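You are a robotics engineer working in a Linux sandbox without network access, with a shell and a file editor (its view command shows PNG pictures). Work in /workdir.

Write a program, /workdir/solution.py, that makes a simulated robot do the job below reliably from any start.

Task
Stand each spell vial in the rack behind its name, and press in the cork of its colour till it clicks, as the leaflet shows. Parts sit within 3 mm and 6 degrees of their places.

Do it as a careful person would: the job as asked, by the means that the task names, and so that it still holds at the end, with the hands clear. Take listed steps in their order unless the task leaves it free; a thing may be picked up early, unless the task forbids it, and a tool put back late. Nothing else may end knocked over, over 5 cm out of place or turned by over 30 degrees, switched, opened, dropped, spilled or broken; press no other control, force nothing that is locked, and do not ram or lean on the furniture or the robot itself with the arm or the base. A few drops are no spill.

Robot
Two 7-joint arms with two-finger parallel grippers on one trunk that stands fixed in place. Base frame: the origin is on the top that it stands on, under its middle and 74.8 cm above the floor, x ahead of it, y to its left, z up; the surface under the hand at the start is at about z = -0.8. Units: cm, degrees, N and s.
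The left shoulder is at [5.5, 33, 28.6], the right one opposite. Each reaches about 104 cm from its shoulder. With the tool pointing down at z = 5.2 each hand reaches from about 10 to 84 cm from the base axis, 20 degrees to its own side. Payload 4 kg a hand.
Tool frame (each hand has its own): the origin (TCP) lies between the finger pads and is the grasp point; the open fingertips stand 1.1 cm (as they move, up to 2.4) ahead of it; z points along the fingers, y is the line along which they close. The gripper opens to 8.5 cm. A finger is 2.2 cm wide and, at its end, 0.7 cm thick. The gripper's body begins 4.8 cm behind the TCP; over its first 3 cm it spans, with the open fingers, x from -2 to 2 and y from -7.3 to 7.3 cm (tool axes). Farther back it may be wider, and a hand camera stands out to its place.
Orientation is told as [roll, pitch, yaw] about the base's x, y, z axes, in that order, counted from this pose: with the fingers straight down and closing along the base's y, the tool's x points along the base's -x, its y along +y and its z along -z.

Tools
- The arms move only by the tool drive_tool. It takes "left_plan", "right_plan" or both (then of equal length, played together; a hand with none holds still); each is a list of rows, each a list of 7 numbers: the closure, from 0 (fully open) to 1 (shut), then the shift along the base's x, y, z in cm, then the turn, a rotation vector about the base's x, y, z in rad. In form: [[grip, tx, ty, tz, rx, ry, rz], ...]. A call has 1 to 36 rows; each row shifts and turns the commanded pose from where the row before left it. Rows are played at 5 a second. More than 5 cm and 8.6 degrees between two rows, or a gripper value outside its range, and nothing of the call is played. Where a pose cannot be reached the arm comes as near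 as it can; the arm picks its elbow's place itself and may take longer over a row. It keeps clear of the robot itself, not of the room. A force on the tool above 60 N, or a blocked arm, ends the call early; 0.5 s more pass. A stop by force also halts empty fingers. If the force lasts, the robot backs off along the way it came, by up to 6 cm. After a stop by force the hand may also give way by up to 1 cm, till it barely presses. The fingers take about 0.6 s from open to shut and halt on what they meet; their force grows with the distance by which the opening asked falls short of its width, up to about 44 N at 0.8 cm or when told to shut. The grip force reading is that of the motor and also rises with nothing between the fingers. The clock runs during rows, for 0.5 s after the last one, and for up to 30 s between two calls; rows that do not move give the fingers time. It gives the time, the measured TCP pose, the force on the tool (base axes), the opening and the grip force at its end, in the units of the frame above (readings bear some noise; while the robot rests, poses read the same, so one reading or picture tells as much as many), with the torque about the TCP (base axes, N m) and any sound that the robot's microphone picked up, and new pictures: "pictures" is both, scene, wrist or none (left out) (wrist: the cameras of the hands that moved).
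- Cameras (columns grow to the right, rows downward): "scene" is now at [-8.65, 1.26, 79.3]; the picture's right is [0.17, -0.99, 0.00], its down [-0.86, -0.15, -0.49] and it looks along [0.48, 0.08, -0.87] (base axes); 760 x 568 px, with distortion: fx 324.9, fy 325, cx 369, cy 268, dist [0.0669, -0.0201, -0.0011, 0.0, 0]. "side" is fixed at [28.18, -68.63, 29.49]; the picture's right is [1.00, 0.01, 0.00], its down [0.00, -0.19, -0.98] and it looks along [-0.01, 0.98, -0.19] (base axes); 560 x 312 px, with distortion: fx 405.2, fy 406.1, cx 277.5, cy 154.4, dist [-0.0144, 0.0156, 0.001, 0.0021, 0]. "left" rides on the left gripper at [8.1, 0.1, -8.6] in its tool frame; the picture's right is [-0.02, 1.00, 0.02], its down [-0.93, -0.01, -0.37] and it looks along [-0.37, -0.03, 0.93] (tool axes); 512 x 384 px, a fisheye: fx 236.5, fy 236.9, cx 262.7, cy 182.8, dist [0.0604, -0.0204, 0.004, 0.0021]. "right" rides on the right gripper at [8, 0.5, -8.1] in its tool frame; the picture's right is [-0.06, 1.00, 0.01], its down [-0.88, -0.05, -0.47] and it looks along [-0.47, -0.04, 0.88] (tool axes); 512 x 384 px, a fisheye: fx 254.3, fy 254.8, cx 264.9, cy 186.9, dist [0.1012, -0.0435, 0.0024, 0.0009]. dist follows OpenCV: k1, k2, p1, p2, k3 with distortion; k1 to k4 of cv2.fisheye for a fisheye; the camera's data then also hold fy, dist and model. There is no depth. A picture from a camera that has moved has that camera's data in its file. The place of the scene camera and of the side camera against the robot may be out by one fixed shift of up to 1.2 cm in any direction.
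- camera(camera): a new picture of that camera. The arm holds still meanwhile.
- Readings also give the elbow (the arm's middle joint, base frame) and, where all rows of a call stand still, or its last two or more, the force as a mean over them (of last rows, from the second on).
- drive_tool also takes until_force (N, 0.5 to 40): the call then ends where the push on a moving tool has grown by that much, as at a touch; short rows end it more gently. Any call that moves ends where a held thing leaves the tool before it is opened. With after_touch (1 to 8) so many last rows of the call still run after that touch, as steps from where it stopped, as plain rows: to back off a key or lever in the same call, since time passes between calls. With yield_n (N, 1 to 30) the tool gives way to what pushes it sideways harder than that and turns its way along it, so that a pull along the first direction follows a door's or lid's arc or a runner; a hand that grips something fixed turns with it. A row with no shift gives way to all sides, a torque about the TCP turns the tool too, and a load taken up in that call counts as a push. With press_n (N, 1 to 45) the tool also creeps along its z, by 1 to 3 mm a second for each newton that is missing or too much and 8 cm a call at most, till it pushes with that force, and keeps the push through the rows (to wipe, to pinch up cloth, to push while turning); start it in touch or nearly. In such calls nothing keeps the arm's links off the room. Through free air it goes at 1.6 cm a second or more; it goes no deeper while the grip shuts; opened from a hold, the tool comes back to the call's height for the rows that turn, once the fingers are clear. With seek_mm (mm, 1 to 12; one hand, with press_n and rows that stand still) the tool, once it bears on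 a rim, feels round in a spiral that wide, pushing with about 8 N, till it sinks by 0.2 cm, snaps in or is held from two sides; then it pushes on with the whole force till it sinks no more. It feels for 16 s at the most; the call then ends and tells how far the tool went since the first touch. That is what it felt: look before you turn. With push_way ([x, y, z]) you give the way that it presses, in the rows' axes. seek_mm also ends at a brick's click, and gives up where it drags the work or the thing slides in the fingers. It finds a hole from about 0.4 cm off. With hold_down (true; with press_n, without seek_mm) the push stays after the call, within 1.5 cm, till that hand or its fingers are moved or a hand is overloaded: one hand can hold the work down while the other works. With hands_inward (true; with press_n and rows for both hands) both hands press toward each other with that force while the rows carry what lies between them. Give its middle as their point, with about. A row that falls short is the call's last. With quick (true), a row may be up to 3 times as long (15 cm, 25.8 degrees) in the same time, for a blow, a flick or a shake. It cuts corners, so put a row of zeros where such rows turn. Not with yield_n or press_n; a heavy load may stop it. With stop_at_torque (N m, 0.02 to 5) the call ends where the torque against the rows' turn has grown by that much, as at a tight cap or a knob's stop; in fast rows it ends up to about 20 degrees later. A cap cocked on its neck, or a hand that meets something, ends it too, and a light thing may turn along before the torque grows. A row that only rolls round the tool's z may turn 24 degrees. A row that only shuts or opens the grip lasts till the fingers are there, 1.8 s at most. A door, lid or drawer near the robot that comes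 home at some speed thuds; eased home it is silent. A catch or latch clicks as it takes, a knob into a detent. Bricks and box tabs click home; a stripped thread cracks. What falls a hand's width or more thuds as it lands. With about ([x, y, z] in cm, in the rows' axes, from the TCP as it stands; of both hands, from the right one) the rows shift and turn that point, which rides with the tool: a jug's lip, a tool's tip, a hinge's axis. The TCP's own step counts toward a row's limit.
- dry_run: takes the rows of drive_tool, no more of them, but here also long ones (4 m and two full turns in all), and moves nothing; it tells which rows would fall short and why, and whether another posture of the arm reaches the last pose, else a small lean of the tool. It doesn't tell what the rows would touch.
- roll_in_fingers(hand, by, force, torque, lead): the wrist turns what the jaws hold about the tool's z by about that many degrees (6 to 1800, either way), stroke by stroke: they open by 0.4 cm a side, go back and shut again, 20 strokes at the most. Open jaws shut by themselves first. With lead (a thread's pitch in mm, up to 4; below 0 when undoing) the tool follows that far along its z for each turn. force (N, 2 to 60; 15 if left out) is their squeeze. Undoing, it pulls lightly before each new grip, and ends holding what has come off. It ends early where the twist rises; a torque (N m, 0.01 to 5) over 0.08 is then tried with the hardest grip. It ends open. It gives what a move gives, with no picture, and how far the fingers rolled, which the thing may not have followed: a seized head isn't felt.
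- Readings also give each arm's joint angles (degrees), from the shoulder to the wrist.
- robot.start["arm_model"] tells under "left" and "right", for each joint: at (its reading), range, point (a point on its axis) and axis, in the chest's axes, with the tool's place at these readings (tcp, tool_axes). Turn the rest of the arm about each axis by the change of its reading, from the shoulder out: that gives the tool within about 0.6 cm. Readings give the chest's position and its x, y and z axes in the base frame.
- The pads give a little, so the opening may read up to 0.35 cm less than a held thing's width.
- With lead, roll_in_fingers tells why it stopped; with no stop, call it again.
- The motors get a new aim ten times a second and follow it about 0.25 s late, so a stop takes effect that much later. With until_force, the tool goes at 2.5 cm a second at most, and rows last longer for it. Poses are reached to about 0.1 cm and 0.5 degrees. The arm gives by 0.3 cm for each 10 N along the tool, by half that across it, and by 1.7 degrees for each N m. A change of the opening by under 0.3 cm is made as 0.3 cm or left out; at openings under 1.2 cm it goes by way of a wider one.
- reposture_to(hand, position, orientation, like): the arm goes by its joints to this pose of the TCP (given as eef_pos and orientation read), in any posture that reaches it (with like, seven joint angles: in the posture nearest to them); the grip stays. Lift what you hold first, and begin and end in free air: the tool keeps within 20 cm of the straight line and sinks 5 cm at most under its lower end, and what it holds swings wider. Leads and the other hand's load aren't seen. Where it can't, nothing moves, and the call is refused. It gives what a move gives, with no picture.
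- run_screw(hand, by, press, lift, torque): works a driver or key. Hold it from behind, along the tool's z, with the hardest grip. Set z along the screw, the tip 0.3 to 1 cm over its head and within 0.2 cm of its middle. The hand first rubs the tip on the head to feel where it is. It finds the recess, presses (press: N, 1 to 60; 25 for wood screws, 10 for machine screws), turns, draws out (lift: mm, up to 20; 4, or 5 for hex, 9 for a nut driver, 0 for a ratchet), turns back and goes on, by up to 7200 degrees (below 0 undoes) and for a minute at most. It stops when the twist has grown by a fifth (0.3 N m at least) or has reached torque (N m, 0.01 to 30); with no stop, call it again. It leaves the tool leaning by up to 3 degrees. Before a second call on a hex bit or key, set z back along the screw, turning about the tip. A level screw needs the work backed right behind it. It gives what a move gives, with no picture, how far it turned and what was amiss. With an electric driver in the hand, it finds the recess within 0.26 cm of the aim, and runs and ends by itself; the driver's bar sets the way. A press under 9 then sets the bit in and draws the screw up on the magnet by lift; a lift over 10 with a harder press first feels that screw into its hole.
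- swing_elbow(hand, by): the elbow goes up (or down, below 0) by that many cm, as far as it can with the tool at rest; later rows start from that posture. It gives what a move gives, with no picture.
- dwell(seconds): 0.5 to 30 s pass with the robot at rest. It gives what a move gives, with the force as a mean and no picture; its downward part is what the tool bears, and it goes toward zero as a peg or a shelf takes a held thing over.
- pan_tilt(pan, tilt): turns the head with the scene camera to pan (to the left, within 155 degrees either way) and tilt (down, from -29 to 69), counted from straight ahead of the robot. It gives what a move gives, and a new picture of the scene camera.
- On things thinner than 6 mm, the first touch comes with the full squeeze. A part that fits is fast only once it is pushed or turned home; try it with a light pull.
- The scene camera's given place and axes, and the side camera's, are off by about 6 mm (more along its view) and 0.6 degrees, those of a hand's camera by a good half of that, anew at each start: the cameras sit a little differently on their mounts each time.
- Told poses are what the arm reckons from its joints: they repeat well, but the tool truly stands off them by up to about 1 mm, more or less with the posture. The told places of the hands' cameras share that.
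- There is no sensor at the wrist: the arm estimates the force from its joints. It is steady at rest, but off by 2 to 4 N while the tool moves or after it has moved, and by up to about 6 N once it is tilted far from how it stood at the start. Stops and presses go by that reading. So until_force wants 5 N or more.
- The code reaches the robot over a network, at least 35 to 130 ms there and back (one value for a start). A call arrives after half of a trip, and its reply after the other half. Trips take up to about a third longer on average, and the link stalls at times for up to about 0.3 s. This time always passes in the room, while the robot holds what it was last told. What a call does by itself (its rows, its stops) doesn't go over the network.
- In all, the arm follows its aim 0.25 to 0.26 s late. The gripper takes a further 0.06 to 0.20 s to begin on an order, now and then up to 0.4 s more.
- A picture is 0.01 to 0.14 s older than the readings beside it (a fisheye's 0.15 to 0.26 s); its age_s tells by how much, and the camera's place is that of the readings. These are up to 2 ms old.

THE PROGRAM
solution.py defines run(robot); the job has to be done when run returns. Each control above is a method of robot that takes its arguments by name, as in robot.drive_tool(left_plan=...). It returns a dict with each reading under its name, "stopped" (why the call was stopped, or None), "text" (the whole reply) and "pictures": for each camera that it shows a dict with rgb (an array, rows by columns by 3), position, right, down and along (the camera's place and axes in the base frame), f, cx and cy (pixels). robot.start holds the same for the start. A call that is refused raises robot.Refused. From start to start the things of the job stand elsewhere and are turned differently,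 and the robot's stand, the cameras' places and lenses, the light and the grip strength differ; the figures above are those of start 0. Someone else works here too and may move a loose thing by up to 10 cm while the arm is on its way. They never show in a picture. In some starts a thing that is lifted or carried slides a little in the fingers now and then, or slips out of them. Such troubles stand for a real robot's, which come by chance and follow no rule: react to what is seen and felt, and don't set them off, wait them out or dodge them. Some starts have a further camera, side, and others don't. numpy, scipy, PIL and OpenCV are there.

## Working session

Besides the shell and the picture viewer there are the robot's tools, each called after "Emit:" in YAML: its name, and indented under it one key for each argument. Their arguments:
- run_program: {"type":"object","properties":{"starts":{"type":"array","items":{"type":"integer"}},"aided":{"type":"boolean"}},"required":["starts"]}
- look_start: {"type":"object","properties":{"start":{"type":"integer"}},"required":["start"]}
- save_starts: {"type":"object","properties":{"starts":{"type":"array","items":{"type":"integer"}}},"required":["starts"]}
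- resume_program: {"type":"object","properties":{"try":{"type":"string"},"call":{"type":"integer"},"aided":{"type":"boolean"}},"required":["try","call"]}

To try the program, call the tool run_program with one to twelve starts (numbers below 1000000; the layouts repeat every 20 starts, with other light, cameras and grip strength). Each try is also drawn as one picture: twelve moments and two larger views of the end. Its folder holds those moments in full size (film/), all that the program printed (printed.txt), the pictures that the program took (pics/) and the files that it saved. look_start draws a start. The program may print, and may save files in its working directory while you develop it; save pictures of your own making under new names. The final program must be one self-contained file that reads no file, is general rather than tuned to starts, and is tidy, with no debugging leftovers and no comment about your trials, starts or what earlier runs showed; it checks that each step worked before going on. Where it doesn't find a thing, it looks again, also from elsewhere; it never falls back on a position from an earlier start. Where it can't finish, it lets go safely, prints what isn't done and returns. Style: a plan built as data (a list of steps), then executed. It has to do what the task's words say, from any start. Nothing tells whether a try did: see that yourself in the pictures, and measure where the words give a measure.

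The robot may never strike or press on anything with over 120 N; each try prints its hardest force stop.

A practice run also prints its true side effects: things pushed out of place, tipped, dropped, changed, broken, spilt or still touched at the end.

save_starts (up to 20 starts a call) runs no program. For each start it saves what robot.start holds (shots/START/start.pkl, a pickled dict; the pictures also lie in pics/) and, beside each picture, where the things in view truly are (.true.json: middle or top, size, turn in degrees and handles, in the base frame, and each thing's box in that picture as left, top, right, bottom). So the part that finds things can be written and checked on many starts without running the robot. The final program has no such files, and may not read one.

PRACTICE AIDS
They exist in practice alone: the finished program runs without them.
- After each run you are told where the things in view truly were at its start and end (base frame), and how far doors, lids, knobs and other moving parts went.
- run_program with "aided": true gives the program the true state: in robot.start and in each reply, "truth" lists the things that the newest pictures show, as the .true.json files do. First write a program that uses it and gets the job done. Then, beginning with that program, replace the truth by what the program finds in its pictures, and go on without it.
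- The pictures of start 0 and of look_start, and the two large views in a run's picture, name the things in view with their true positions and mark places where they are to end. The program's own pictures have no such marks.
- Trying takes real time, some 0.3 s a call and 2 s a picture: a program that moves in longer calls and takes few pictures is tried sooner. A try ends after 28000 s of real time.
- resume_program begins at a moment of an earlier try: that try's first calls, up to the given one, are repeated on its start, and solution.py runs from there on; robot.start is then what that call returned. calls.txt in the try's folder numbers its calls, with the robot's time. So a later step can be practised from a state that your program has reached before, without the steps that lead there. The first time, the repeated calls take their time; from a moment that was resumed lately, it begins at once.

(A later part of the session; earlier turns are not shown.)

```bash
cd /workdir && cat src/50_bench.py
```

```text
# ---------------------------------------------------------------- what is known of the work

LIKELY, SURE = 0.55, 0.75       # ratings of a part
ELBOW_ROOM = 9.0                # free room taken for granted beside the kit and the robot


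class Bench:
    """The rack, the leaflet and the parts, as the pictures last showed them."""

    def __init__(self, rack, leaflet, body):
        self.rack, self.leaflet, self.body = rack, leaflet, body
        self.hole_u = {}            # name: where along the rack its hole is
        self.loose = {}             # item: where it rests on the table
        self.last_seen = {}         # item: where to begin looking for it
        self.seated, self.clicked = set(), set()
        self.bumps = np.empty((0, 4))       # things that the fingers met unseen
        self.sides = np.array([-1.0, 1.0]) * (LEAFLET_HALF + 2 * ELBOW_ROOM)

    @property
    def table(self):
        return self.rack.origin[2] - RACK_HEIGHT

    def seat(self, item):
        """Where a part belongs."""
        foot = -SINK["vial"] + (HEIGHT["vial"] - SINK["cork"] if item.kind == "cork" else 0)
        return Part(item.kind, self.rack.at(self.hole_u[item.name], HOLE_V, foot + CORE[item.kind]))

    def forget(self, item, place):
        self.loose.pop(item, None)
        self.seated.discard(item)
        self.clicked.discard(item)
        self.last_seen[item] = place

    def things(self, *but):
        """Spheres for all that stands on the table, but for some items."""
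        parts = {**self.loose, **{item: self.seat(item) for item in self.seated}}
        return np.vstack([self.body, rack_spheres(self.rack), leaflet_spheres(self.leaflet)]
                         + [part.spheres() for item, part in parts.items() if item not in but])

    def room(self, *but):
        """The things, and as huge spheres the walls that may stand beside and behind them."""
        walls = self.leaflet.at([*(self.sides + [-1e4, 1e4]), 0], [0, 0, LEAFLET_DEPTH + 1e4])
        return Room(np.vstack([self.things(*but), self.bumps, spheres_at(walls, 1e4)]), self.table)

    def free_spots(self, middle, reach, cell, margin, *but):
        """Points of the table near a place that lie a margin away from all things, and how far."""
        spots = Frame(np.append(middle[:2], self.table), 0).at(
            *np.meshgrid(spread(reach, cell), spread(reach, cell))).reshape(-1, 3)
        things = self.things(*but)
        things = things[things[:, 2] < self.table + 12]
        distances, nearest = KDTree(things[:, :2]).query(spots[:, :2])
        free, (u, v) = distances - things[nearest, 3], self.leaflet.local(spots)
        keep = (free > margin) & (v < LEAFLET_DEPTH * (np.abs(u) > LEAFLET_HALF))
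        return spots[keep], free[keep]

    def learn(self, views):
        """From the hands' first pictures: the cameras' errors, the rack, its order and the parts."""
        overviews = list({id(view.camera): view for view in reversed(views)}.values())
        _, rack = spot_rack(overviews[0], self.rack, 12, range(-30, 31, 2))
        rack, counts = fit_rack(views, rack, (0.9, 0.7, 0.5, 0.3, 0.2, 0.15),
                                [view.camera for view in overviews])
        if np.percentile(counts, 25) < 90:
            raise Trouble("the pictures of the rack do not agree")
        self.rack, likenesses = rack, 0
        for view in overviews:
            between_holes = rack.at(*np.meshgrid(HOLE_U[1:] - 2.5, HOLE_V + spread(1.5, 0.5)))
            grey = np.median(read(view.raw, view.project(between_holes)), axis=(0, 1))
            view.camera.gains = grey.mean() / grey
        for view in views:
            patches = view.colours(rack.at(HOLE_U[:, None] + spread(1.5, 0.5), np.mean(PATCH_V)))
            likenesses = likenesses + np.array([likeness(patches, "colour", n).mean(1) for n in NAMES])
        self.hole_u = dict(zip(NAMES, HOLE_U[linear_sum_assignment(-likenesses)[1]]))
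        near = Frame(np.append(self.leaflet.origin[:2], self.table), self.leaflet.yaw)
        _, self.leaflet = spot_leaflet(views, near, 3.2, range(-5, 6), 0.4)
        self.search(VIALS + CORKS, views, rack.at(0, -10), 42)

    def mark_sides(self, arms):
        """Take the room as free only beside what is known to stand in it."""
        places = [part.core for part in self.loose.values()] + [arm.shoulder for arm in arms]
        across = [-LEAFLET_HALF, LEAFLET_HALF, *self.leaflet.local(np.array(places))[0]]
        self.sides = np.array([min(across) - ELBOW_ROOM, max(across) + ELBOW_ROOM])

    def search(self, items, views, middle, reach, fallen=False, least=LIKELY):
        """Look for items on the table round a place, and note those that are found."""
        spots, _ = self.free_spots(middle, reach, 0.45, 0.8, *items)
        views, parts = [view.without(self.things(*items)) for view in views], []
        for kind, leans in (("vial", (0, 90)), ("cork", (0, 90, 180))):
            names = [item.name for item in items if item.kind == kind]
            for lean in leans if fallen else leans[:1]:
                parts += sightings(views, kind, names, spots, lean) if names else []
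        scores = np.zeros((len(items), len(parts)))
        for column, part in enumerate(parts):
            rated = ratings(views, part)
            bar = max(least, 0.8 * max(rated.values()))
            scores[:, column] = [rated[name] * (kind == part.kind and rated[name] > bar)
                                 for name, kind in items]
        for row, column in zip(*linear_sum_assignment(-scores)):
            if scores[row, column]:
                self.loose[items[row]] = parts[column]

    def confirm(self, item, views, reach, least=LIKELY):
        """Measure a loose part anew; the last picture has to show that it is still there."""
        part = refine(views, self.loose[item], item.name, reach)
        if belief(views[-1:], part, item.name) < least:
            self.forget(item, part.core)
            raise Trouble(f"{title(item)} is not where it was")
        self.loose[item] = part
        return part

    def shows_seated(self, item, view):
        part = refine([view], self.seat(item), item.name, 0.3)
        return belief([view], part, item.name) > LIKELY

    def track_rack(self, view):
        """Measure the rack anew; where its edges are not as expected, see if it was moved."""
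        rack, (count,) = fit_rack([view], self.rack, (0.4, 0.25, 0.15))
        if count < 60:
            _, moved = spot_rack(view, self.rack, 12, range(-44, 45, 2))
            moved, (other_count,) = fit_rack([view], moved, (0.5, 0.3, 0.15))
            if other_count > count + 25:
                rack, count = moved, other_count
        if count >= 45:
            self.rack = rack


# ---------------------------------------------------------------- how to take and put a part

GRIP_DEPTH, HOVER, LIFT = 1.4, 7.0, 3.2


def grasp_pose(part, yaw, tilt):
    """The fingers hold a part at its core, with their tips clear of what it rests on."""
    pose = Pose(part.core, yaw, tilt).backed(GRIP_DEPTH)
    return above(pose, part.core[2] - rest_height(part.kind, part.lean))


def above(pose, ground):
    """The pose, raised if need be till gripping fingertips clear the ground."""
    lowest = pose.pos[2] + tip_length(2.5) * pose.axes[2, 2] - 1.1 * abs(pose.axes[2, 0])
    return pose.raised(max(ground + 0.3 - lowest, 0))


def upright_tilt(load):
    """The hand's tilt at which the part in it stands upright."""
    return round(float(np.degrees(np.arctan2(load.axis[0], -load.axis[2]))), 1)


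def pose_cost(bench, arm, pose, room, gap, keenness):
    """How poor a pose is for taking or leaving a part; the camera best faces the rack's names."""
    strain = arm.strain(pose, pose.backed(HOVER), pose.raised(HOVER))
    if strain == np.inf:
        return strain
    free = min(room.clearance(p, gap) for p in (pose, pose.backed(3), pose.backed(HOVER), pose.raised(4)))
    askew = abs(wrap(pose.yaw - bench.rack.yaw - 90))
    return strain + 3 * max(1.2 - free, 0) + keenness * askew if free > 0.3 else np.inf


def grasps(bench, arm, item):
    """Options (cost, pose) for taking a loose part: the best few of each tilt."""
    part, room, options = bench.loose[item], bench.room(item), []
    yaws = bearing(part.axis) + np.array([0, 180]) if part.lean == 90 else range(0, 360, 12)
    for tilt in (0, 15, -15, 25, -25, 35, -35) + ((45, -45, 55, -55) if part.lean else ()):
        poses = [grasp_pose(part, yaw, tilt) for yaw in yaws]
        options += by_cost((pose_cost(bench, arm, pose, room, PICK_GAP, 0.01) + abs(tilt) / 15, pose)
                           for pose in poses)[:4]
    return options


def seatings(bench, arm, item, load):
    """Options (cost, pose) in which the hand has its load in its seat."""
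    tilt, room = upright_tilt(load), bench.room(item, Item(item.name, "vial"))
    poses = [Pose(np.zeros(3), yaw, tilt).bringing(load, bench.seat(item).core)
             for yaw in range(0, 360, 12) if abs(tilt) < 28]
    return by_cost((pose_cost(bench, arm, pose, room, RELEASE_GAP, 0.02), pose) for pose in poses)[:4]


def stopovers(bench, arms, arm, item, load):
    """Options (cost, pose) for putting a load down in a handy place, standing if it can be done."""
    spots, free = bench.free_spots(bench.rack.at(0, -8), 24, 3.0, 2.5, item)
    awkward = [min(a.strain(Pose(spot + 6 * UP, bearing(spot - a.shoulder) + 180)) for a in arms)
               for spot in spots]
    costs = awkward + np.maximum(7 - free, 0) / 2 + apart(spots, bench.rack.at(0, -10)) / 15
    room, options = bench.room(item), []
    for (cost, spot), lean, yaw in itertools.product(by_cost(zip(costs, spots))[:12:2], (0, 90, -90),
                                                     range(0, 360, 30)):
        tilt = wrap(upright_tilt(load) + lean)
        if abs(tilt) > 57:
            continue
        pose = Pose(spot, yaw, tilt).bringing(load, spot + rest_height(load.kind, abs(lean)) * UP)
        part, pose = pose.to_base(load), above(pose, bench.table)
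        cost += pose_cost(bench, arm, pose, room, PICK_GAP, 0) + abs(tilt) / 30
        if lean and cost < np.inf:
            next_grasp = grasp_pose(part, bearing(part.axis), 55)
            cost += 8 + min(pose_cost(bench, a, next_grasp, room, PICK_GAP, 0) for a in arms)
        options.append((cost, pose))
    return by_cost(options)[:4]


def transfers(bench, arms, item):
    """Ways (arm, path) to bring a loose part to its seat or else to a stopover, the best first.

    A path begins above the part, with the grasp as its second pose.
    """
    part, room = bench.loose[item], bench.room(item)
    takes = [(cost + 0.8 * arm.parked, arm, pose) for arm in arms for cost, pose in grasps(bench, arm, item)]
    for endings in (functools.partial(seatings, bench), functools.partial(stopovers, bench, arms)):
        known, options = {}, []
        for cost, arm, grasp in takes:
            load = grasp.to_tool(part)
            hold = arm, upright_tilt(load)
            if hold not in known:
                known[hold] = endings(arm, item, load)
            if known[hold]:
                options.append((cost + known[hold][0][0], arm, grasp, load, known[hold]))
        for _, arm, grasp, load, ends in by_cost(options)[:16]:
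            routes = (arm.route(grasp.raised(LIFT), end.raised(SINK[item.kind] + LIFT), room, 0, load)
                      for _, end in ends)
            carry = next(filter(None, routes), None)
            if carry:
                yield arm, [grasp.backed(HOVER), grasp] + carry
```

```bash
cd /workdir && cat src/60_job.py
```

```text
# ---------------------------------------------------------------- the steps

# Where a hand looks at the rack from: toward its own side, back, height, turn and tilt.
RACK_VIEWPOINTS = [(-10, -3, 22, 10, 0), (2, -6, 20, 20, 22), (-4, 0, 11, 70, 0),
                   (-8, -3, 19, 140, 0), (2, -2, 10, 15, -18)]
# Places (u, v) by the rack from above which a missing part is sought.
LOOKOUTS = [(0, -12), (-20, -8), (20, -8), (-20, 7), (20, 7), (0, 8), (-16, -24), (16, -24), (36, -4)]
HEAD_TURNS = [(0, 62), (25, 58), (-25, 58), (0, 45)]
HARDEST_PRESS = 52


class Job:
    """The steps of the plan. Each does nothing if its work is done, and raises Trouble if it fails."""

    def __init__(self, robot):
        self.link = Link(robot)
        self.arms = [Arm(self.link, hand) for hand in ("right", "left")]
        self.arm = self.arms[0]     # the arm at work; the other one stays parked
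        self.bench = None
        self.surveyed = False

    def survey(self, _):
        """Find the rack, the leaflet and all parts, and learn how the hands' cameras sit."""
        if self.surveyed:
            return
        with suppress(Trouble):
            self.arms[0].park()
        for arm in reversed(self.arms):
            arm.park()
        self.bench = Bench(*self.look_round(), body_spheres(self.arms))
        self.bench.learn([view for arm in self.arms for view in self.look_at_rack(arm)])
        self.surveyed = True
        for item in VIALS + CORKS:
            with suppress(Trouble):
                self.find(item)
        self.bench.mark_sides(self.arms)

    def fit(self, item):
        """Stand a vial in its hole, or put a cork into its vial's mouth."""
        if not self.surveyed or (item in CORKS and Item(item.name, "vial") not in self.bench.seated):
            return
        for _ in range(5):
            self.find(item)
            if item in self.bench.seated:
                return
            self.pick(item)
            ends = seatings(self.bench, self.arm, item, self.arm.load)
            if ends:
                self.insert(item, ends)
            else:
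                self.put_down(item)
        raise Trouble(f"{title(item)} cannot be taken so that it goes into its place")

    def press(self, cork):
        """Press a cork with the shut fingers till it clicks."""
        bench = self.bench
        if not self.surveyed or cork not in bench.seated or cork in bench.clicked:
            return

        def on_top(yaw):
            return Pose(bench.seat(cork).at(HEIGHT["cork"] + tip_length(0)), yaw)

        room = bench.room()
        options = by_cost((pose_cost(bench, arm, on_top(yaw).raised(1.5), room, 0, 0.02) + 2 * arm.parked,
                           arm, on_top(yaw)) for arm in self.arms for yaw in range(0, 360, 12))
        path, view = self.approach(((arm, [top.raised(4), top]) for _, arm, top in options), PICK_GAP)
        self.check_seated(cork, view)
        arm, top, clicks = self.arm, on_top(path[0].yaw), self.link.clicks
        arm.set_gap(0)
        arm.follow([top.raised(1.5)])
        if not arm.touch([top.raised(1), top.raised(-1)]):
            raise Trouble(f"the fingers did not meet {title(cork)}")
        pushed = np.zeros(3)
        while self.link.clicks == clicks and pushed[2] > -4:
            force = np.array(arm.reading("contact_force"))
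            if force[2] > HARDEST_PRESS:
                break
            push = np.append(0.02 * force[:2], -0.35 if force[2] < 35 else -0.22)
            pushed += push
            if arm.play([[1.0, *map(float, push / 2), 0.0, 0.0, 0.0]] * 2)["stopped"]:
                break
        arm.play([[1.0, *map(float, shift), 0.0, 0.0, 0.0] for shift in [-pushed / 3] * 3 + [2 * UP]])
        if self.link.clicks == clicks:
            raise Trouble(f"{title(cork)} did not click")
        bench.clicked.add(cork)

    def inspect(self, _):
        """See that every cork that was pressed in is still in its place."""
        if not self.surveyed:
            return
        views = [self.look_at(self.bench.rack.at(u, 0, 2)) for u in (-7, 7)]
        self.bench.track_rack(views[-1])
        for cork in sorted(self.bench.clicked):
            if not any(self.bench.shows_seated(cork, view) for view in views):
                self.check_seated(cork, self.look_at(self.bench.seat(cork).core - 6 * UP))

    # -- getting about and looking

    def use(self, arm):
        for other in self.arms:
            if other is not arm:
                other.park()
        self.arm = arm
        if arm.parked:
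            arm.fold(bearing(self.bench.rack.origin - arm.shoulder), READY_BENDS)

    def approach(self, options, gap):
        """Go to the start of the first (arm, path) that can be followed; gives that path and a view."""
        for arm, path in itertools.islice(options, 40):
            self.use(arm)
            way = arm.route(arm.pose, path[0], self.bench.room(), gap, arm.load)
            if way and arm.can_follow(way + path[1:]):
                arm.gap = gap
                return path, arm.look_from(way)
        raise Trouble("no arm has a clear way there")

    def look_round(self):
        """The rack's and the leaflet's frames, as the head sees them."""
        for pan, tilt in HEAD_TURNS:
            view = View(self.link.call("pan_tilt", pan=pan, tilt=tilt)["pictures"]["scene"], Camera())
            ahead = Frame(np.array([35, 0, RACK_HEIGHT]), -90)
            rack_score, rack = spot_rack(view, ahead, 35, range(-180, 180, 3))
            behind = Frame(rack.at(0, 16, -RACK_HEIGHT), rack.yaw)
            leaflet_score, leaflet = spot_leaflet([view], behind, 16, range(-30, 31, 3), 0.7)
            if rack_score > 0.48 and leaflet_score > 0.33:
                return rack, leaflet
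        raise Trouble("the rack and its leaflet are not to be seen")

    def look_at_rack(self, arm):
        views, rack, room = [], self.bench.rack, self.bench.room()
        for u, v, height, turn, tilt in RACK_VIEWPOINTS:
            place = rack.at(u * arm.side, v, height)
            poses = [arm.in_reach(Pose(place, rack.yaw + 90 + arm.side * (turn + more), tilt * share))
                     for more in range(0, 61, 15) for share in (1, 0.5)]
            options = ((arm, [pose]) for pose in poses
                       if arm.strain(pose) < 1.5 and room.clearance(pose, FULL_GAP) > 3)
            with suppress(Trouble):
                views.append(self.approach(options, FULL_GAP)[1])
        if len(views) < 3:
            raise Trouble(f"the {arm.hand} hand cannot look at the rack from enough sides")
        return views

    def look_at(self, place):
        """A view of a place from above, by whichever hand gets there best."""
        options, room = [], self.bench.room()
        for arm, yaw, height in itertools.product(self.arms, range(0, 360, 20), (16, 23)):
            wanted = Pose(place + height * UP - 4 * heading(yaw), yaw)
            pose = arm.in_reach(wanted)
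            if room.clearance(pose, FULL_GAP) > 2.5:
                askew = abs(wrap(yaw - self.bench.rack.yaw - 90))
                options.append((arm.strain(pose) + 1.5 * arm.parked + height / 10 + askew / 90
                                + apart(pose.pos, wanted.pos) / 4, arm, pose))
        return self.approach(((arm, [pose]) for _, arm, pose in by_cost(options)), FULL_GAP)[1]

    def find(self, item):
        """If a part's place is not known, look for it: first where it was last, then all round."""
        bench = self.bench
        if item in bench.loose or item in bench.seated:
            return
        places, views = [bench.rack.at(u, v) for u, v in LOOKOUTS], []
        if item in bench.last_seen:
            last = Frame(bench.last_seen[item], bench.rack.yaw)
            places = [last.at(-5, 0), last.at(5, 0)] + sorted(places, key=lambda p: apart(p, last.origin))
        for place in places:
            with suppress(Trouble):
                views.append(self.look_at(np.append(place[:2], bench.table)))
                bench.track_rack(views[-1])
                if len(views) > 1:
                    bench.search([item], views[-2:], place, 28, fallen=item in bench.last_seen)
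                    if item in bench.loose:
                        return
                    if item in bench.last_seen and all(bench.shows_seated(item, v) for v in views[-2:]):
                        bench.seated.add(item)
                        return
        raise Trouble(f"{title(item)} is not to be found")

    def check_seated(self, item, view):
        self.bench.track_rack(view)
        if not self.bench.shows_seated(item, view):
            self.bench.forget(item, self.bench.seat(item).core)
            raise Trouble(f"{title(item)} does not show in its place")

    # -- handling a part

    def pick(self, item):
        """Take a loose part, checking on the way down that it is still there."""
        bench = self.bench
        path, from_above = self.approach(transfers(bench, self.arms, item), PICK_GAP)
        arm, planned = self.arm, path[1]

        def grasp_for(part):
            swerve = wrap(2 * (bearing(part.axis) - planned.yaw)) / 2 if part.lean == 90 else 0
            return grasp_pose(part, planned.yaw + swerve, planned.tilt)

        part = bench.confirm(item, [from_above], 1.2)
        bench.search([other for other in bench.loose if other != item], [from_above], part.core, 11,
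                     least=SURE)
        grasp = grasp_for(part)
        if bench.room(item).clearance(grasp, PICK_GAP) < 0.15:
            raise Trouble(f"there is no room for the fingers at {title(item)}")
        close_up = arm.look_from([grasp.backed(HOVER - 1.5), grasp], stride=0.5, until_force=10)
        part = bench.confirm(item, [from_above, close_up], 0.3, least=0.7 * LIKELY)
        arm.set_gap(0)
        if not arm.grips(item.kind):
            bench.forget(item, part.core)
            raise Trouble(f"the fingers missed {title(item)}")
        held = arm.pose.to_tool(bench.loose.pop(item))
        arm.load = Part(item.kind, held.core * [1, 0, 1], unit(held.axis * [1, 0, 1]))
        arm.follow([arm.pose.raised(LIFT)], stride=1.5)

    def check_load(self, item, view):
        """See that the part is still held, and how far it has slid down in the fingers."""
        arm = self.arm
        if not arm.grips(item.kind):
            raise Trouble(f"{title(item)} has left the fingers")
        view = copy.copy(view)
        view.clear = np.ones_like(view.clear)
        held, most = arm.pose.to_base(arm.load), 0.4 * HEIGHT[item.kind]
        slid = refine([view], replace(held, core=held.core - most / 2 * UP), item.name, most / 2, UP[None])
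        was, now = (ratings([view], part)[item.name] for part in (held, slid))
        if held.core[2] - slid.core[2] > 0.25 and now > max(1.2 * was, 0.7 * LIKELY):
            arm.load = arm.pose.to_tool(slid)

    def carry(self, item, ends):
        """Bring the load above the first of some (cost, pose) that can be reached; gives that pose."""
        options = ((self.arm, [end.raised(SINK[item.kind] + LIFT), end]) for _, end in ends)
        path, view = self.approach(options, 0)
        self.check_load(item, view)
        self.bench.track_rack(view)
        return path[1]

    def insert(self, item, ends):
        """Lower the load into its seat by sight and touch, let go, and see that it stays."""
        arm, bench, sink = self.arm, self.bench, SINK[item.kind]
        end, clicks = self.carry(item, ends), self.link.clicks

        def home():
            return end.bringing(arm.load, bench.seat(item).core)

        def is_home():
            return abs(arm.pose.pos[2] - home().pos[2]) < 0.7

        for _ in range(3):
            aim = home()
            view = arm.look_from(arm.way_to(aim.raised(sink + 1), bench.room()), stride=1.0, until_force=10)
            self.check_load(item, view)
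            bench.track_rack(view)
            if apart(aim.pos, home().pos) > 0.8:
                continue
            touched = arm.touch([home().raised(sink + 0.5), home().raised(-0.8)])
            if touched and not is_home() and arm.grips(item.kind):
                arm.play(arm.still(3), press_n=10, seek_mm=5, push_way=[0, 0, -1])
            if touched and is_home():
                break
            arm.follow([arm.pose.raised(home().pos[2] + sink + 2 - arm.pose.pos[2])], stride=1.0)
        else:
            raise Trouble(f"{title(item)} does not go into its place")
        view = self.let_go(RELEASE_GAP, lambda: bench.seated.add(item))
        if self.link.clicks > clicks and item in CORKS:
            bench.clicked.add(item)
        self.check_seated(item, view)

    def put_down(self, item):
        """Set the load on a free spot of the table."""
        arm, bench = self.arm, self.bench
        self.carry(item, stopovers(bench, self.arms, arm, item, arm.load))
        part = arm.pose.to_base(arm.load)
        drop = part.core[2] - rest_height(item.kind, part.lean) - bench.table
        if not arm.touch([arm.pose.raised(-drop - 0.8)]):
            raise Trouble("the table was not felt")
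        part = replace(part, core=part.core - drop * UP)
        bench.confirm(item, [self.let_go(PICK_GAP, lambda: bench.loose.update({item: part}))], 1.2)

    def let_go(self, gap, note):
        """Open the fingers, note where the part is, and draw back; gives a view from there."""
        self.arm.set_gap(gap)
        self.arm.load = None
        note()
        return self.arm.look_from([self.arm.pose.backed(HOVER)])

    def recover(self, item):
        """After trouble: put down what is still held, note what was lost, and get the hand clear."""
        arm = self.arm
        if arm.parked or self.bench is None:
            return
        if arm.load is not None:
            self.link.call("dwell", seconds=1.0)
            if arm.grips(item.kind):
                with suppress(Trouble):
                    self.put_down(item)
        if arm.load is not None:
            if arm.grips(item.kind):
                arm.touch([arm.pose.raised(self.bench.table - arm.pose.pos[2])])
            self.bench.forget(item, arm.pose.pos)
            arm.load = None
        arm.set_gap(max(arm.gap, RELEASE_GAP))
        if arm.pose.pos[2] < self.bench.table + 9:
            arm.drive([arm.pose.backed(HOVER)])

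    def undone(self):
        if not self.surveyed:
            return ["the kit was not found"]
        return ([f"{title(item)} is not in its place" for item in VIALS + CORKS
                 if item not in self.bench.seated]
                + [f"{title(cork)} has not clicked" for cork in CORKS if cork not in self.bench.clicked])


# ---------------------------------------------------------------- the plan

PLAN = ([("survey", None)]
        + [("fit", vial) for vial in VIALS]
        + [(action, cork) for cork in CORKS for action in ("fit", "press")]
        + [("inspect", None)])
TRIES, ROUNDS = 6, 2


def execute(job, action, item):
    for _ in range(TRIES):
        try:
            return getattr(job, action)(item)
        except Trouble as trouble:
            print(f"{action}: {trouble}")
            with suppress(Trouble):
                job.recover(item)


def run(robot):
    job = Job(robot)
    for _ in range(ROUNDS):
        for action, item in PLAN:
            execute(job, action, item)
        if not job.undone():
            break
    with suppress(Trouble):
        job.arm.park()
    print("Not done: " + "; ".join(job.undone()) if job.undone() else "All vials stand corked in the rack.")
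```

```bash
cd /workdir && cat dev/lib.py dev/data.py dev/d1.py dev/cam.py; echo ------; cat dev/aided.py
```

```text
import glob,re,sys,time
for f in sorted(glob.glob('/workdir/src/[1-6]*.py')): exec(compile(open(f).read(),f,'exec'))
from data import *
def save(p,im): cv2.imwrite('/workdir/pics/'+p,np.clip(im,0,255).astype(np.uint8)[...,::-1])
def pose_of(e):
    r=e['readings'];h=e['cam']; roll,tilt,yaw=r[h+'_orientation']; return Pose(np.array(r[h+'_eef_pos'],float),yaw,tilt,roll)
CORN=np.array(list(itertools.product((-1,1),repeat=3)))
def view_of(e,camera=None):
    v=View(picture(e),camera or Camera())
    if e['cam'] in('left','right'):
        p=pose_of(e); m,h,_=hand_boxes(e['readings'][e['cam']+'_finger_gap'])
        for a,b in zip(m,h):
            if a[2]>-5: v.hide(p.pos+(a+CORN*b)@p.axes.T)
    return v
def true_rack(tr):
    t=tr['vial rack']; return Frame(np.r_[t['centre'][:2],t['foot_top_z'][1]],t['yaw'])
def true_leaflet(tr):
    t=tr['leaflet']; return Frame(np.r_[t['centre'][:2],t['foot_top_z'][0]]-9.5*heading(t['yaw']+90),t['yaw'])
def true_part(tr,item):
    t=tr[title(item)[4:]]; return Part(item.kind,np.r_[t['centre'][:2],(sum(t['foot_top_z'])+t['centre'][2])/3-HEIGHT[item.kind]/2+CORE[item.kind]])
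def crop(v,parts,size=(200,240),z=2.5):
    p=parts[0]; c=v.project(p.at(4.0 if p.kind=='vial' else 1.2)); M=np.array([[-z,0,size[0]/2+z*c[0]],[0,-z,size[1]/2+z*c[1]]])
    im=cv2.warpAffine(v.raw*v.camera.gains,M,size,flags=cv2.INTER_CUBIC)
    for p,col in zip(parts,((0,255,255),(255,0,255))):
        a,b,w=probes(v.place,p.at(0)[None],p.axis[None],np.vstack(list(outline(p.kind).values())),0)
        for q in v.project(a[w>.3]): cv2.circle(im,tuple(np.round(M@[*q,1]).astype(int).tolist()),1,col,-1)
    return im
def sheet(crops,n=8,name='m.png'):
    crops=list(crops)+[crops[0]*0]*(-len(crops)%n); save(name,np.vstack([np.hstack(crops[i:i+n]) for i in range(0,len(crops),n)]))
class FakeRobot:
    def __init__(s,i): s.start=pickle.load(open(f'/workdir/shots/{i}/start.pkl','rb'))
import pickle,glob,json,cv2,numpy as np,os
def entries(run):
    """list of dict(tag,cam,path,pic(meta),truth,readings)"""
    log=pickle.load(open(run+'/log.pkl','rb'))
    files=[f for f in sorted(glob.glob(run+'/pics/*.png')) if not os.path.basename(f).startswith('000')]
    out=[];i=0
    for r in log:
        for c,p in r['pictures'].items():
            if i>=len(files): break
            assert files[i].endswith(c+'.png'),(files[i],c)
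            out.append(dict(tag=r['tag'],cam=c,path=files[i],pic=p,truth={t['name']:t for t in r.get('truth',[])},readings=r['readings'],time=r.get('time'))); i+=1
    return out
def picture(e): return dict(e['pic'],rgb=cv2.imread(e['path'])[...,::-1].copy())
from lib import *
from collections import defaultdict
job=Job(FakeRobot(0)); R=defaultdict(list); ERR=defaultdict(list); CNT=defaultdict(list)
for run in sorted(glob.glob('../runs/008_*')):
    E=entries(run); tr={}; [tr.update(e['truth']) for e in E[:11]]
    r=true_rack(tr); l=true_leaflet(tr); b=Bench(Frame(r.origin+[1,1,.7],r.yaw+2),Frame(l.origin+[1,-1,.7],l.yaw-2),body_spheres(job.arms))
    cams={h:Camera() for h in('left','right')}; V=[view_of(e,cams[e['cam']]) for e in E if e['tag']=='survey']; t0=time.time()
    b.learn(V)
    print(run[-7:],round(time.time()-t0),(b.rack.origin-r.origin).round(2),np.round(l.local(b.leaflet.origin),1),list(b.hole_u.values())==list(HOLE_U),*['%.1f/%d'%(apart(b.loose[i].core,true_part(tr,i).core),100*ratings(V,b.loose[i])[i.name]) if i in b.loose else 'MISS' for i in VIALS+CORKS])
    for e in E:
        if e['cam']=='scene' or e['tag']=='survey' or e['tag'][0]=='trouble': continue
        tag,key=e['tag']; it=Item(key[1],key[0])
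        if title(it)[4:] not in e['truth']: continue
        v=view_of(e,cams[e['cam']]); T=true_part(e['truth'],it); P=pose_of(e)
        if tag in('over','near','done'):
            rr,(c,)=fit_rack([v],b.rack,(.4,.25,.15)); _,(c2,)=fit_rack([v],Frame(b.rack.origin+[2,3,0],b.rack.yaw),(.4,.25,.15)); CNT[it.kind,tag].append((c,c2,apart(rr.at(b.hole_u[it.name],HOLE_V),b.seat(it).core)))
        if tag=='gripped': continue
        if tag in('over','near'):
            v.clear[:]=1; m=.2*HEIGHT[it.kind]; p=refine([v],replace(T,core=T.core-m*UP),it.name,m,UP[None])
        elif tag=='around': p=refine([hv,v],hp,it.name,.3)
        else: p=hp=refine([v],replace(T,core=T.core+[.4,-.3,0]),it.name,1.2); hv=v
        rt=ratings([v],p); d=(p.core-T.core)@Pose(P.pos,P.yaw).axes
        q=refine([v],replace(T,core=T.core-5*heading(P.yaw)),it.name,1.2)
        if abs(d).max()>.3: print('   ',e['path'][-14:],e['tag'],round(P.tilt),d.round(2),round(rt[it.name],2))
        if abs(d).max()>3: continue
        ERR[it.kind,tag].append(d); R[it.kind,tag,it.name].append((rt[it.name],rt[it.name]/(1e-6+max(x for m,x in rt.items() if m!=it.name)),belief([v],q,it.name)))
for k in sorted(ERR):
    print(k,np.median(ERR[k],0).round(2),np.percentile(np.abs(ERR[k]),90,axis=0).round(2),*['%s %d-%d x%.1f f%d|'%(n[:3],100*min(a[:,0]),100*np.median(a[:,0]),min(9,*a[:,1]),100*max(a[:,2])) for n in NAMES for a in [np.array(R[(*k,n)])]])
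for k in CNT: print(k,np.percentile(CNT[k],[0,10,50,90,100],axis=0).T.round(2).tolist())
import numpy as np, cv2, json, pickle
class View:
    def __init__(s,d):
        s.rgb=np.asarray(d['rgb']).astype(np.float32); s.p=np.array(d['position'],float)
        M=np.array([d['right'],d['down'],d['along']],float).T
        u,_,vt=np.linalg.svd(M); s.R=u@vt
        s.f=np.array([d['f'],d['fy']]); s.c=np.array([d['cx'],d['cy']]); s.k=np.array(d['dist'],float); s.fish=d['model']=='fisheye'
    def project(s,P):
        q=(np.asarray(P,float)-s.p)@s.R
        k=s.k
        if s.fish:
            r=np.hypot(q[...,0],q[...,1])+1e-12; t=np.arctan2(r,q[...,2]); t2=t*t
            d=t*(1+t2*(k[0]+t2*(k[1]+t2*(k[2]+t2*k[3]))))
            return q[...,:2]*(d/r)[...,None]*s.f+s.c
        x=q[...,0]/q[...,2];y=q[...,1]/q[...,2];r2=x*x+y*y
        g=1+r2*(k[0]+r2*(k[1]+r2*k[4]))
        return np.stack([x*g+2*k[2]*x*y+k[3]*(r2+2*x*x),y*g+k[2]*(r2+2*y*y)+2*k[3]*x*y],-1)*s.f+s.c
    def ray(s,uv):
        K=np.array([[s.f[0],0,s.c[0]],[0,s.f[1],s.c[1]],[0,0,1]])
        uv=np.asarray(uv,float).reshape(-1,1,2)
        n=(cv2.fisheye.undistortPoints(uv,K,s.k) if s.fish else cv2.undistortPoints(uv,K,s.k))[:,0]
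        d=np.c_[n,np.ones(len(n))]@s.R.T
        return d/np.linalg.norm(d,axis=1,keepdims=True)
    def onz(s,uv,z):
        d=s.ray(uv); return s.p+d*((z-s.p[2])/d[:,2])[:,None]
    def sample(s,P):
        uv=s.project(P).astype(np.float32)
        return cv2.remap(s.rgb,uv[...,0],uv[...,1],cv2.INTER_CUBIC)
def load(path):
    d=json.load(open(path+'.json')); d['rgb']=cv2.imread(path+'.png')[...,::-1]; return d
def truth(i):
    import glob
    th={}
    for f in glob.glob(f'/workdir/shots/{i}/pics/*.true.json'):
        for t in json.load(open(f))['things']: th[t['name']]=t
    return th
def save(p,im): cv2.imwrite('/workdir/pics/'+p,np.clip(im,0,255).astype(np.uint8)[...,::-1])
------
GRIP_AT={'vial':5.3,'cork':2.1}
def grasp_pose(part,yaw,tilt):
    p=Pose(part.at(GRIP_AT[part.kind]),yaw,tilt)
    return p.backed(1.0 if part.kind=='vial' else 1.25)
class Job:
    def __init__(s,robot):
        s.link=Link(robot); s.arms=[Arm(s.link,h) for h in('left','right')]; s.parts={}; s.log=[]
        call=s.link.call
        def logged(control,**a):
            r=call(control,**a)
            ex=[l for l in r['text'].split('\n') if not l.startswith(('left_','right_','chest','head','time','left joints','right joints'))]
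            if ex and ex!=['every row is in reach']: print('   ',r.get('time'),control,s.tag,[e[:170] for e in ex])
            if r['pictures']:
                s.see(r); s.log.append(dict(r,pictures={c:{k:v for k,v in p.items() if k!='rgb'} for c,p in r['pictures'].items()},tag=s.tag,readings={k:v for k,v in s.link.readings.items() if k.startswith(('left','right'))}))
            return r
        s.link.call=logged; s.tag='start'; s.see(robot.start)
    def see(s,r):
        for t in r['truth']:
            n=t['name']; c=np.array(t['centre'],float)
            if n=='vial rack':
                f=Frame(np.r_[c[:2],t['foot_top_z'][1]],t['yaw'])
                if hasattr(s,'rack') and apart(f.origin,s.rack.origin)>.15: print('RACK MOVED',s.tag,s.rack,f)
                s.rack=f; s.table=t['foot_top_z'][0]
            elif n=='leaflet': s.leaflet=Frame(np.r_[c[:2],t['foot_top_z'][0]]-9.5*heading(t['yaw']+90),t['yaw'])
            elif n.endswith((' vial',' cork')):
                a,kind=n.split(); a={v:k for k,v in COLOUR_OF.items()}.get(a,a)
                p=Part(kind,c-UP*HEIGHT[kind]/2); p.t=t
                o=s.parts.get((kind,a))
                if o is not None and apart(o.foot,p.foot)>.3 and (kind,a)!=getattr(s,'held',None): print('MOVED',s.tag,n,o.foot,t)
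                s.parts[kind,a]=p
    def room(s,*skip):
        return Room(np.vstack([body_spheres(s.arms),rack_spheres(s.rack),leaflet_spheres(s.leaflet)]+[p.spheres() for k,p in s.parts.items() if k not in skip]),s.table)
    def park(s,arm):
        if arm.parked: return
        p=arm.pose; off=arm.wrist_offset(p)
        if p.pos[2]<28:
            arm.follow([p.shifted((30-p.pos[2])*UP-max(np.hypot(*off[:2])-58,0)*heading(bearing(off)))],4.8)
        for inward in range(5,70,5):
            az=-arm.side*inward
            if arm.side*wrap(s.leaflet.yaw+90-az)>=10 and s.leaflet.local(arm.shoulder+36*heading(az))[1]<8: break
        arm.fold(az,PARKED_BENDS,arm.reading('joint angles')[6])
    def use(s,arm):
        for a in s.arms:
            if a is not arm: s.park(a)
        if arm.parked: arm.fold(bearing(s.rack.origin-arm.shoulder),READY_BENDS,130)
    def begin(s):
        for arm in s.arms[::-1]:
            az=bearing(arm.pose.pos-arm.shoulder)
            az=-arm.side*np.clip(-arm.side*az+12,10,45)
            q=arm.reading('joint angles')
            arm.fold(az,PARKED_BENDS,q[6]); print(s.link.readings['time'],q,arm.reading('joint angles'),arm.pose)
        s.tag='scene'; s.link.call('pan_tilt',pan=bearing(s.rack.origin-[-16,0,0]),tilt=62)
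        for arm in s.arms[::-1]:
            s.use(arm); s.tag='survey'; print(arm.reading('joint angles'))
            y0=s.rack.yaw+90
            for u,v,w,yaw,tilt in((-10,-3,22,10,0),(2,-6,20,20,22),(-4,0,11,70,0),(-8,-3,19,140,0),(2,-2,9,15,-18)):
                c=[Pose(s.rack.at(u*arm.side,v,w),y0+arm.side*(yaw+d),tilt*k) for d in(0,15,30,45,60) for k in (1,.5)]
                c=[arm.in_reach(p) for p in c]
                c=[p for p in c if arm.strain(p)<1.5 and s.room().clearance(p,arm.gap)>2]
                if not c: print('no view',u,v,w); continue
                try: arm.travel(c[0],s.room(),picture=True,stride=4.8)
                except Trouble as e: print('TROUBLE',e)
                print('  q',arm.reading('joint angles'))
    def places(s,arm,load,foot,room,step=15):
        tilt=-np.degrees(np.arctan2(-load.axis[0],-load.axis[2])); out=[]
        for d in range(-180,180,step):
            p=Pose(np.zeros(3),s.rack.yaw+90+d,tilt); p=p.shifted(foot-p.to_base(load).foot)
            st=max(arm.strain(p),arm.strain(p.shifted(7*UP)))
            if st==np.inf: continue
            cl=room.clearance(p,3.8)
            if cl>.3: out.append((st+abs(d)/60+max(1-cl,0),p))
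        return sorted(out,key=lambda o:o[0])
    def grasps(s,key,arm,tilts):
        part=s.parts[key]; room=s.room(key); out=[]
        for tilt in tilts:
            for d in range(-180,180,15):
                p=grasp_pose(part,s.rack.yaw+90+d,tilt)
                st=max(arm.strain(q) for q in(p,p.backed(7),p.shifted(10*UP)))
                if st==np.inf: continue
                cl=min(room.clearance(q,4.6) for q in(p,p.backed(3),p.backed(7),p.shifted(4*UP)))
                if cl>.3: out.append((st+abs(d)/90+3*max(1.3-cl,0)+abs(tilt)/15,p))
        return sorted(out,key=lambda o:o[0])
    def seat(s,key):
        foot=s.rack.at(HOLE_U[NAMES.index(key[1])],HOLE_V,-HOLE_DEPTH)
        return foot if key[0]=='vial' else s.parts['vial',key[1]].at(7.5-1.1)
    def inhand(s,arm,key):
        t=s.parts[key].t; print('   inhand',s.tag,s.link.readings['time'],((np.array(t['centre'])-arm.pose.pos)@arm.pose.axes).round(2),'tilt',t['tilt'],'gap',arm.reading('finger_gap'),'z',t['foot_top_z'],'q',arm.reading('joint angles'))
        if arm.reading('finger_gap')<1.5: raise Trouble('lost')
    def pick(s,arm,key,cands):
        s.use(arm); arm.gap=4.6
        for c,p in cands[:10]:
            path=arm.route(arm.pose,p.backed(7),s.room(),arm.gap)
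            if path and arm.can_follow(path+[p]): break
        else: raise Trouble('no grasp')
        print(key,arm.hand,round(c,2),p)
        was=s.parts[key].foot
        s.tag=('hover',key); arm.follow(path[1:],4.8,picture=True)
        if apart(was,s.parts[key].foot)>.3: raise Trouble('moved')
        s.tag=('around',key); arm.follow([p],.5,picture=True,until_force=10)
        if apart(was,s.parts[key].foot)>.3: arm.follow([p.backed(7)]); raise Trouble('moved')
        s.tag=('gripped',key); s.held=key; arm.set_gap(0,picture=True); s.inhand(arm,key)
        arm.load=arm.pose.to_tool(s.parts[key])
        s.tag=('lift',key); arm.follow([arm.pose.shifted(3*UP)],1.5)
    def do(s,key):
        skip=[key,('vial',key[1])]
        while True:
            if s.parts[key].t['tilt']>10: raise Trouble('lies')
            opts=[]
            for arm in s.arms:
                g=s.grasps(key,arm,[0,15,-15,25,-25]); g=[c for c in g if c[1].tilt==g[0][1].tilt]
                pl=g and s.places(arm,g[0][1].to_tool(s.parts[key]),s.seat(key),s.room(*skip))
                if pl: opts.append((g[0][0]+pl[0][0]+.8*arm.parked,arm,g))
            if opts: break
            opts=[(g[0][0],arm,g) for arm in s.arms for g in [s.grasps(key,arm,[0,15,-15,25,-25,35,-35])] if g]
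            if not opts: raise Trouble('no way')
            _,arm,g=min(opts,key=lambda o:o[0]); s.pick(arm,key,g)
            room=s.room(key); best=None
            for u in range(-21,22,3):
                for v in (-9,-12,-15):
                    f=s.rack.at(u,v,-3.6); free=(np.linalg.norm(room.spheres[:,:2]-f[:2],axis=1)-room.spheres[:,3]).min()
                    if free<3 or min(a.strain(Pose(f+6*UP,bearing(f-a.shoulder)+90)) for a in s.arms)>.5: continue
                    pl=s.places(arm,arm.load,f,room,30)
                    if pl:
                        c=pl[0][0]+max(6-free,0)/2+apart(f,arm.pose.pos)/30
                        if best is None or c<best[0]: best=(c,pl[0][1])
            print('  relocate',best)
            s.tag=('aside',key); arm.travel(best[1].shifted(1.5*UP),room,picture=True); s.inhand(arm,key)
            arm.lower(2.5,6); arm.set_gap(4.6); arm.load=None
            s.tag=('left',key); arm.follow([arm.pose.backed(7)],picture=True); s.held=None
        _,arm,g=min(opts,key=lambda o:o[0]); s.pick(arm,key,g)
        p=s.places(arm,arm.load,s.seat(key),s.room(*skip))[0][1]
        dep=2.6 if key[0]=='vial' else 1.1
        s.tag=('over',key); arm.travel(p.shifted((dep+2.5)*UP),s.room(key),picture=True); s.inhand(arm,key)
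        arm.load=arm.pose.to_tool(s.parts[key]); p=arm.pose.shifted(s.seat(key)-s.parts[key].foot)
        s.tag=('near',key); arm.follow([p.shifted((dep+.6)*UP)],1,picture=True); s.inhand(arm,key)
        s.tag=('insert',key)
        if key[0]=='vial':
            arm.lower(dep+1.2,7); print('   left',round(arm.pose.pos[2]-p.pos[2],2))
            if arm.pose.pos[2]-p.pos[2]>.8: arm.play(arm.still(3),press_n=10,seek_mm=5,push_way=[0,0,-1])
        else:
            arm.lower(dep+1.2,7); print('   left',round(arm.pose.pos[2]-p.pos[2],2))
            if arm.pose.pos[2]-p.pos[2]>.7: arm.play(arm.still(3),press_n=10,seek_mm=5,push_way=[0,0,-1])
        arm.set_gap(3.8); arm.load=None
        s.tag=('done',key); arm.follow([arm.pose.backed(6)],picture=True); s.held=None
        if key[0]=='cork' and abs(s.parts[key].foot[2]-s.seat(key)[2])<.4:
            s.tag=('press',key); arm.set_gap(0); q=Pose(s.seat(key)+4.8*UP,p.yaw)
            if arm.strain(q)==np.inf:
                arm=[a for a in s.arms if a is not arm][0]; s.use(arm); arm.set_gap(0); q=Pose(q.pos,s.rack.yaw+90)
            arm.travel(q.shifted(1.5*UP),s.room()); arm.lower(2.5,7); tot=np.zeros(3); print('   top',round(arm.pose.pos[2]-q.pos[2],2))
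            for k in range(10):
                f=np.array(arm.reading('contact_force')); d=np.r_[f[:2]*.02,-.35 if k else -.7]; tot+=d
                r=arm.play([[1,*(d/2),0,0,0]]*2)
                if 'snap' in r['text'] or arm.reading('contact_force')[2]>49 or r['stopped']: break
            print('   pressed',round(arm.pose.pos[2]-q.pos[2],2),arm.reading('contact_force'),tot.round(2),'SNAP' if 'snap' in r['text'] else 'NOSNAP')
            arm.play([[1,*(-tot/3),0,0,0]]*3+[[1,0,0,2,0,0,0]]*2); s.tag=('pressed',key); arm.set_gap(6,picture=True)
        print('  ->',s.parts[key].t,s.seat(key).round(2))
def run(robot):
    import pickle
    s=Job(robot)
    try:
        s.begin()
        for key in [(k,n) for k in('vial','cork') for n in NAMES]:
            if key[0]=='cork' and apart(s.parts['vial',key[1]].foot,s.seat(('vial',key[1])))>.5: continue
            for k in range(4):
                try: s.do(key); break
                except Trouble as e:
                    print('TROUBLE',s.link.readings['time'],s.tag,e)
                    if str(e)=='lies': break
                    for arm in s.arms:
                        if not arm.parked:
                            s.tag=('trouble',key); s.link.call('dwell',seconds=1.5); s.link.call('camera',camera=arm.hand); print('  state',arm.pose,arm.reading('finger_gap'),s.parts[key].t)
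                            if arm.load is not None and arm.reading('finger_gap')>1.5: return
                            arm.load=None; arm.set_gap(6); arm.follow([arm.pose.shifted(6*UP)],picture=True); s.held=None
                            s.link.call('camera',camera='scene'); print('  state',s.parts[key].t)
    finally:
        pickle.dump(s.log,open('log.pkl','wb'))
```

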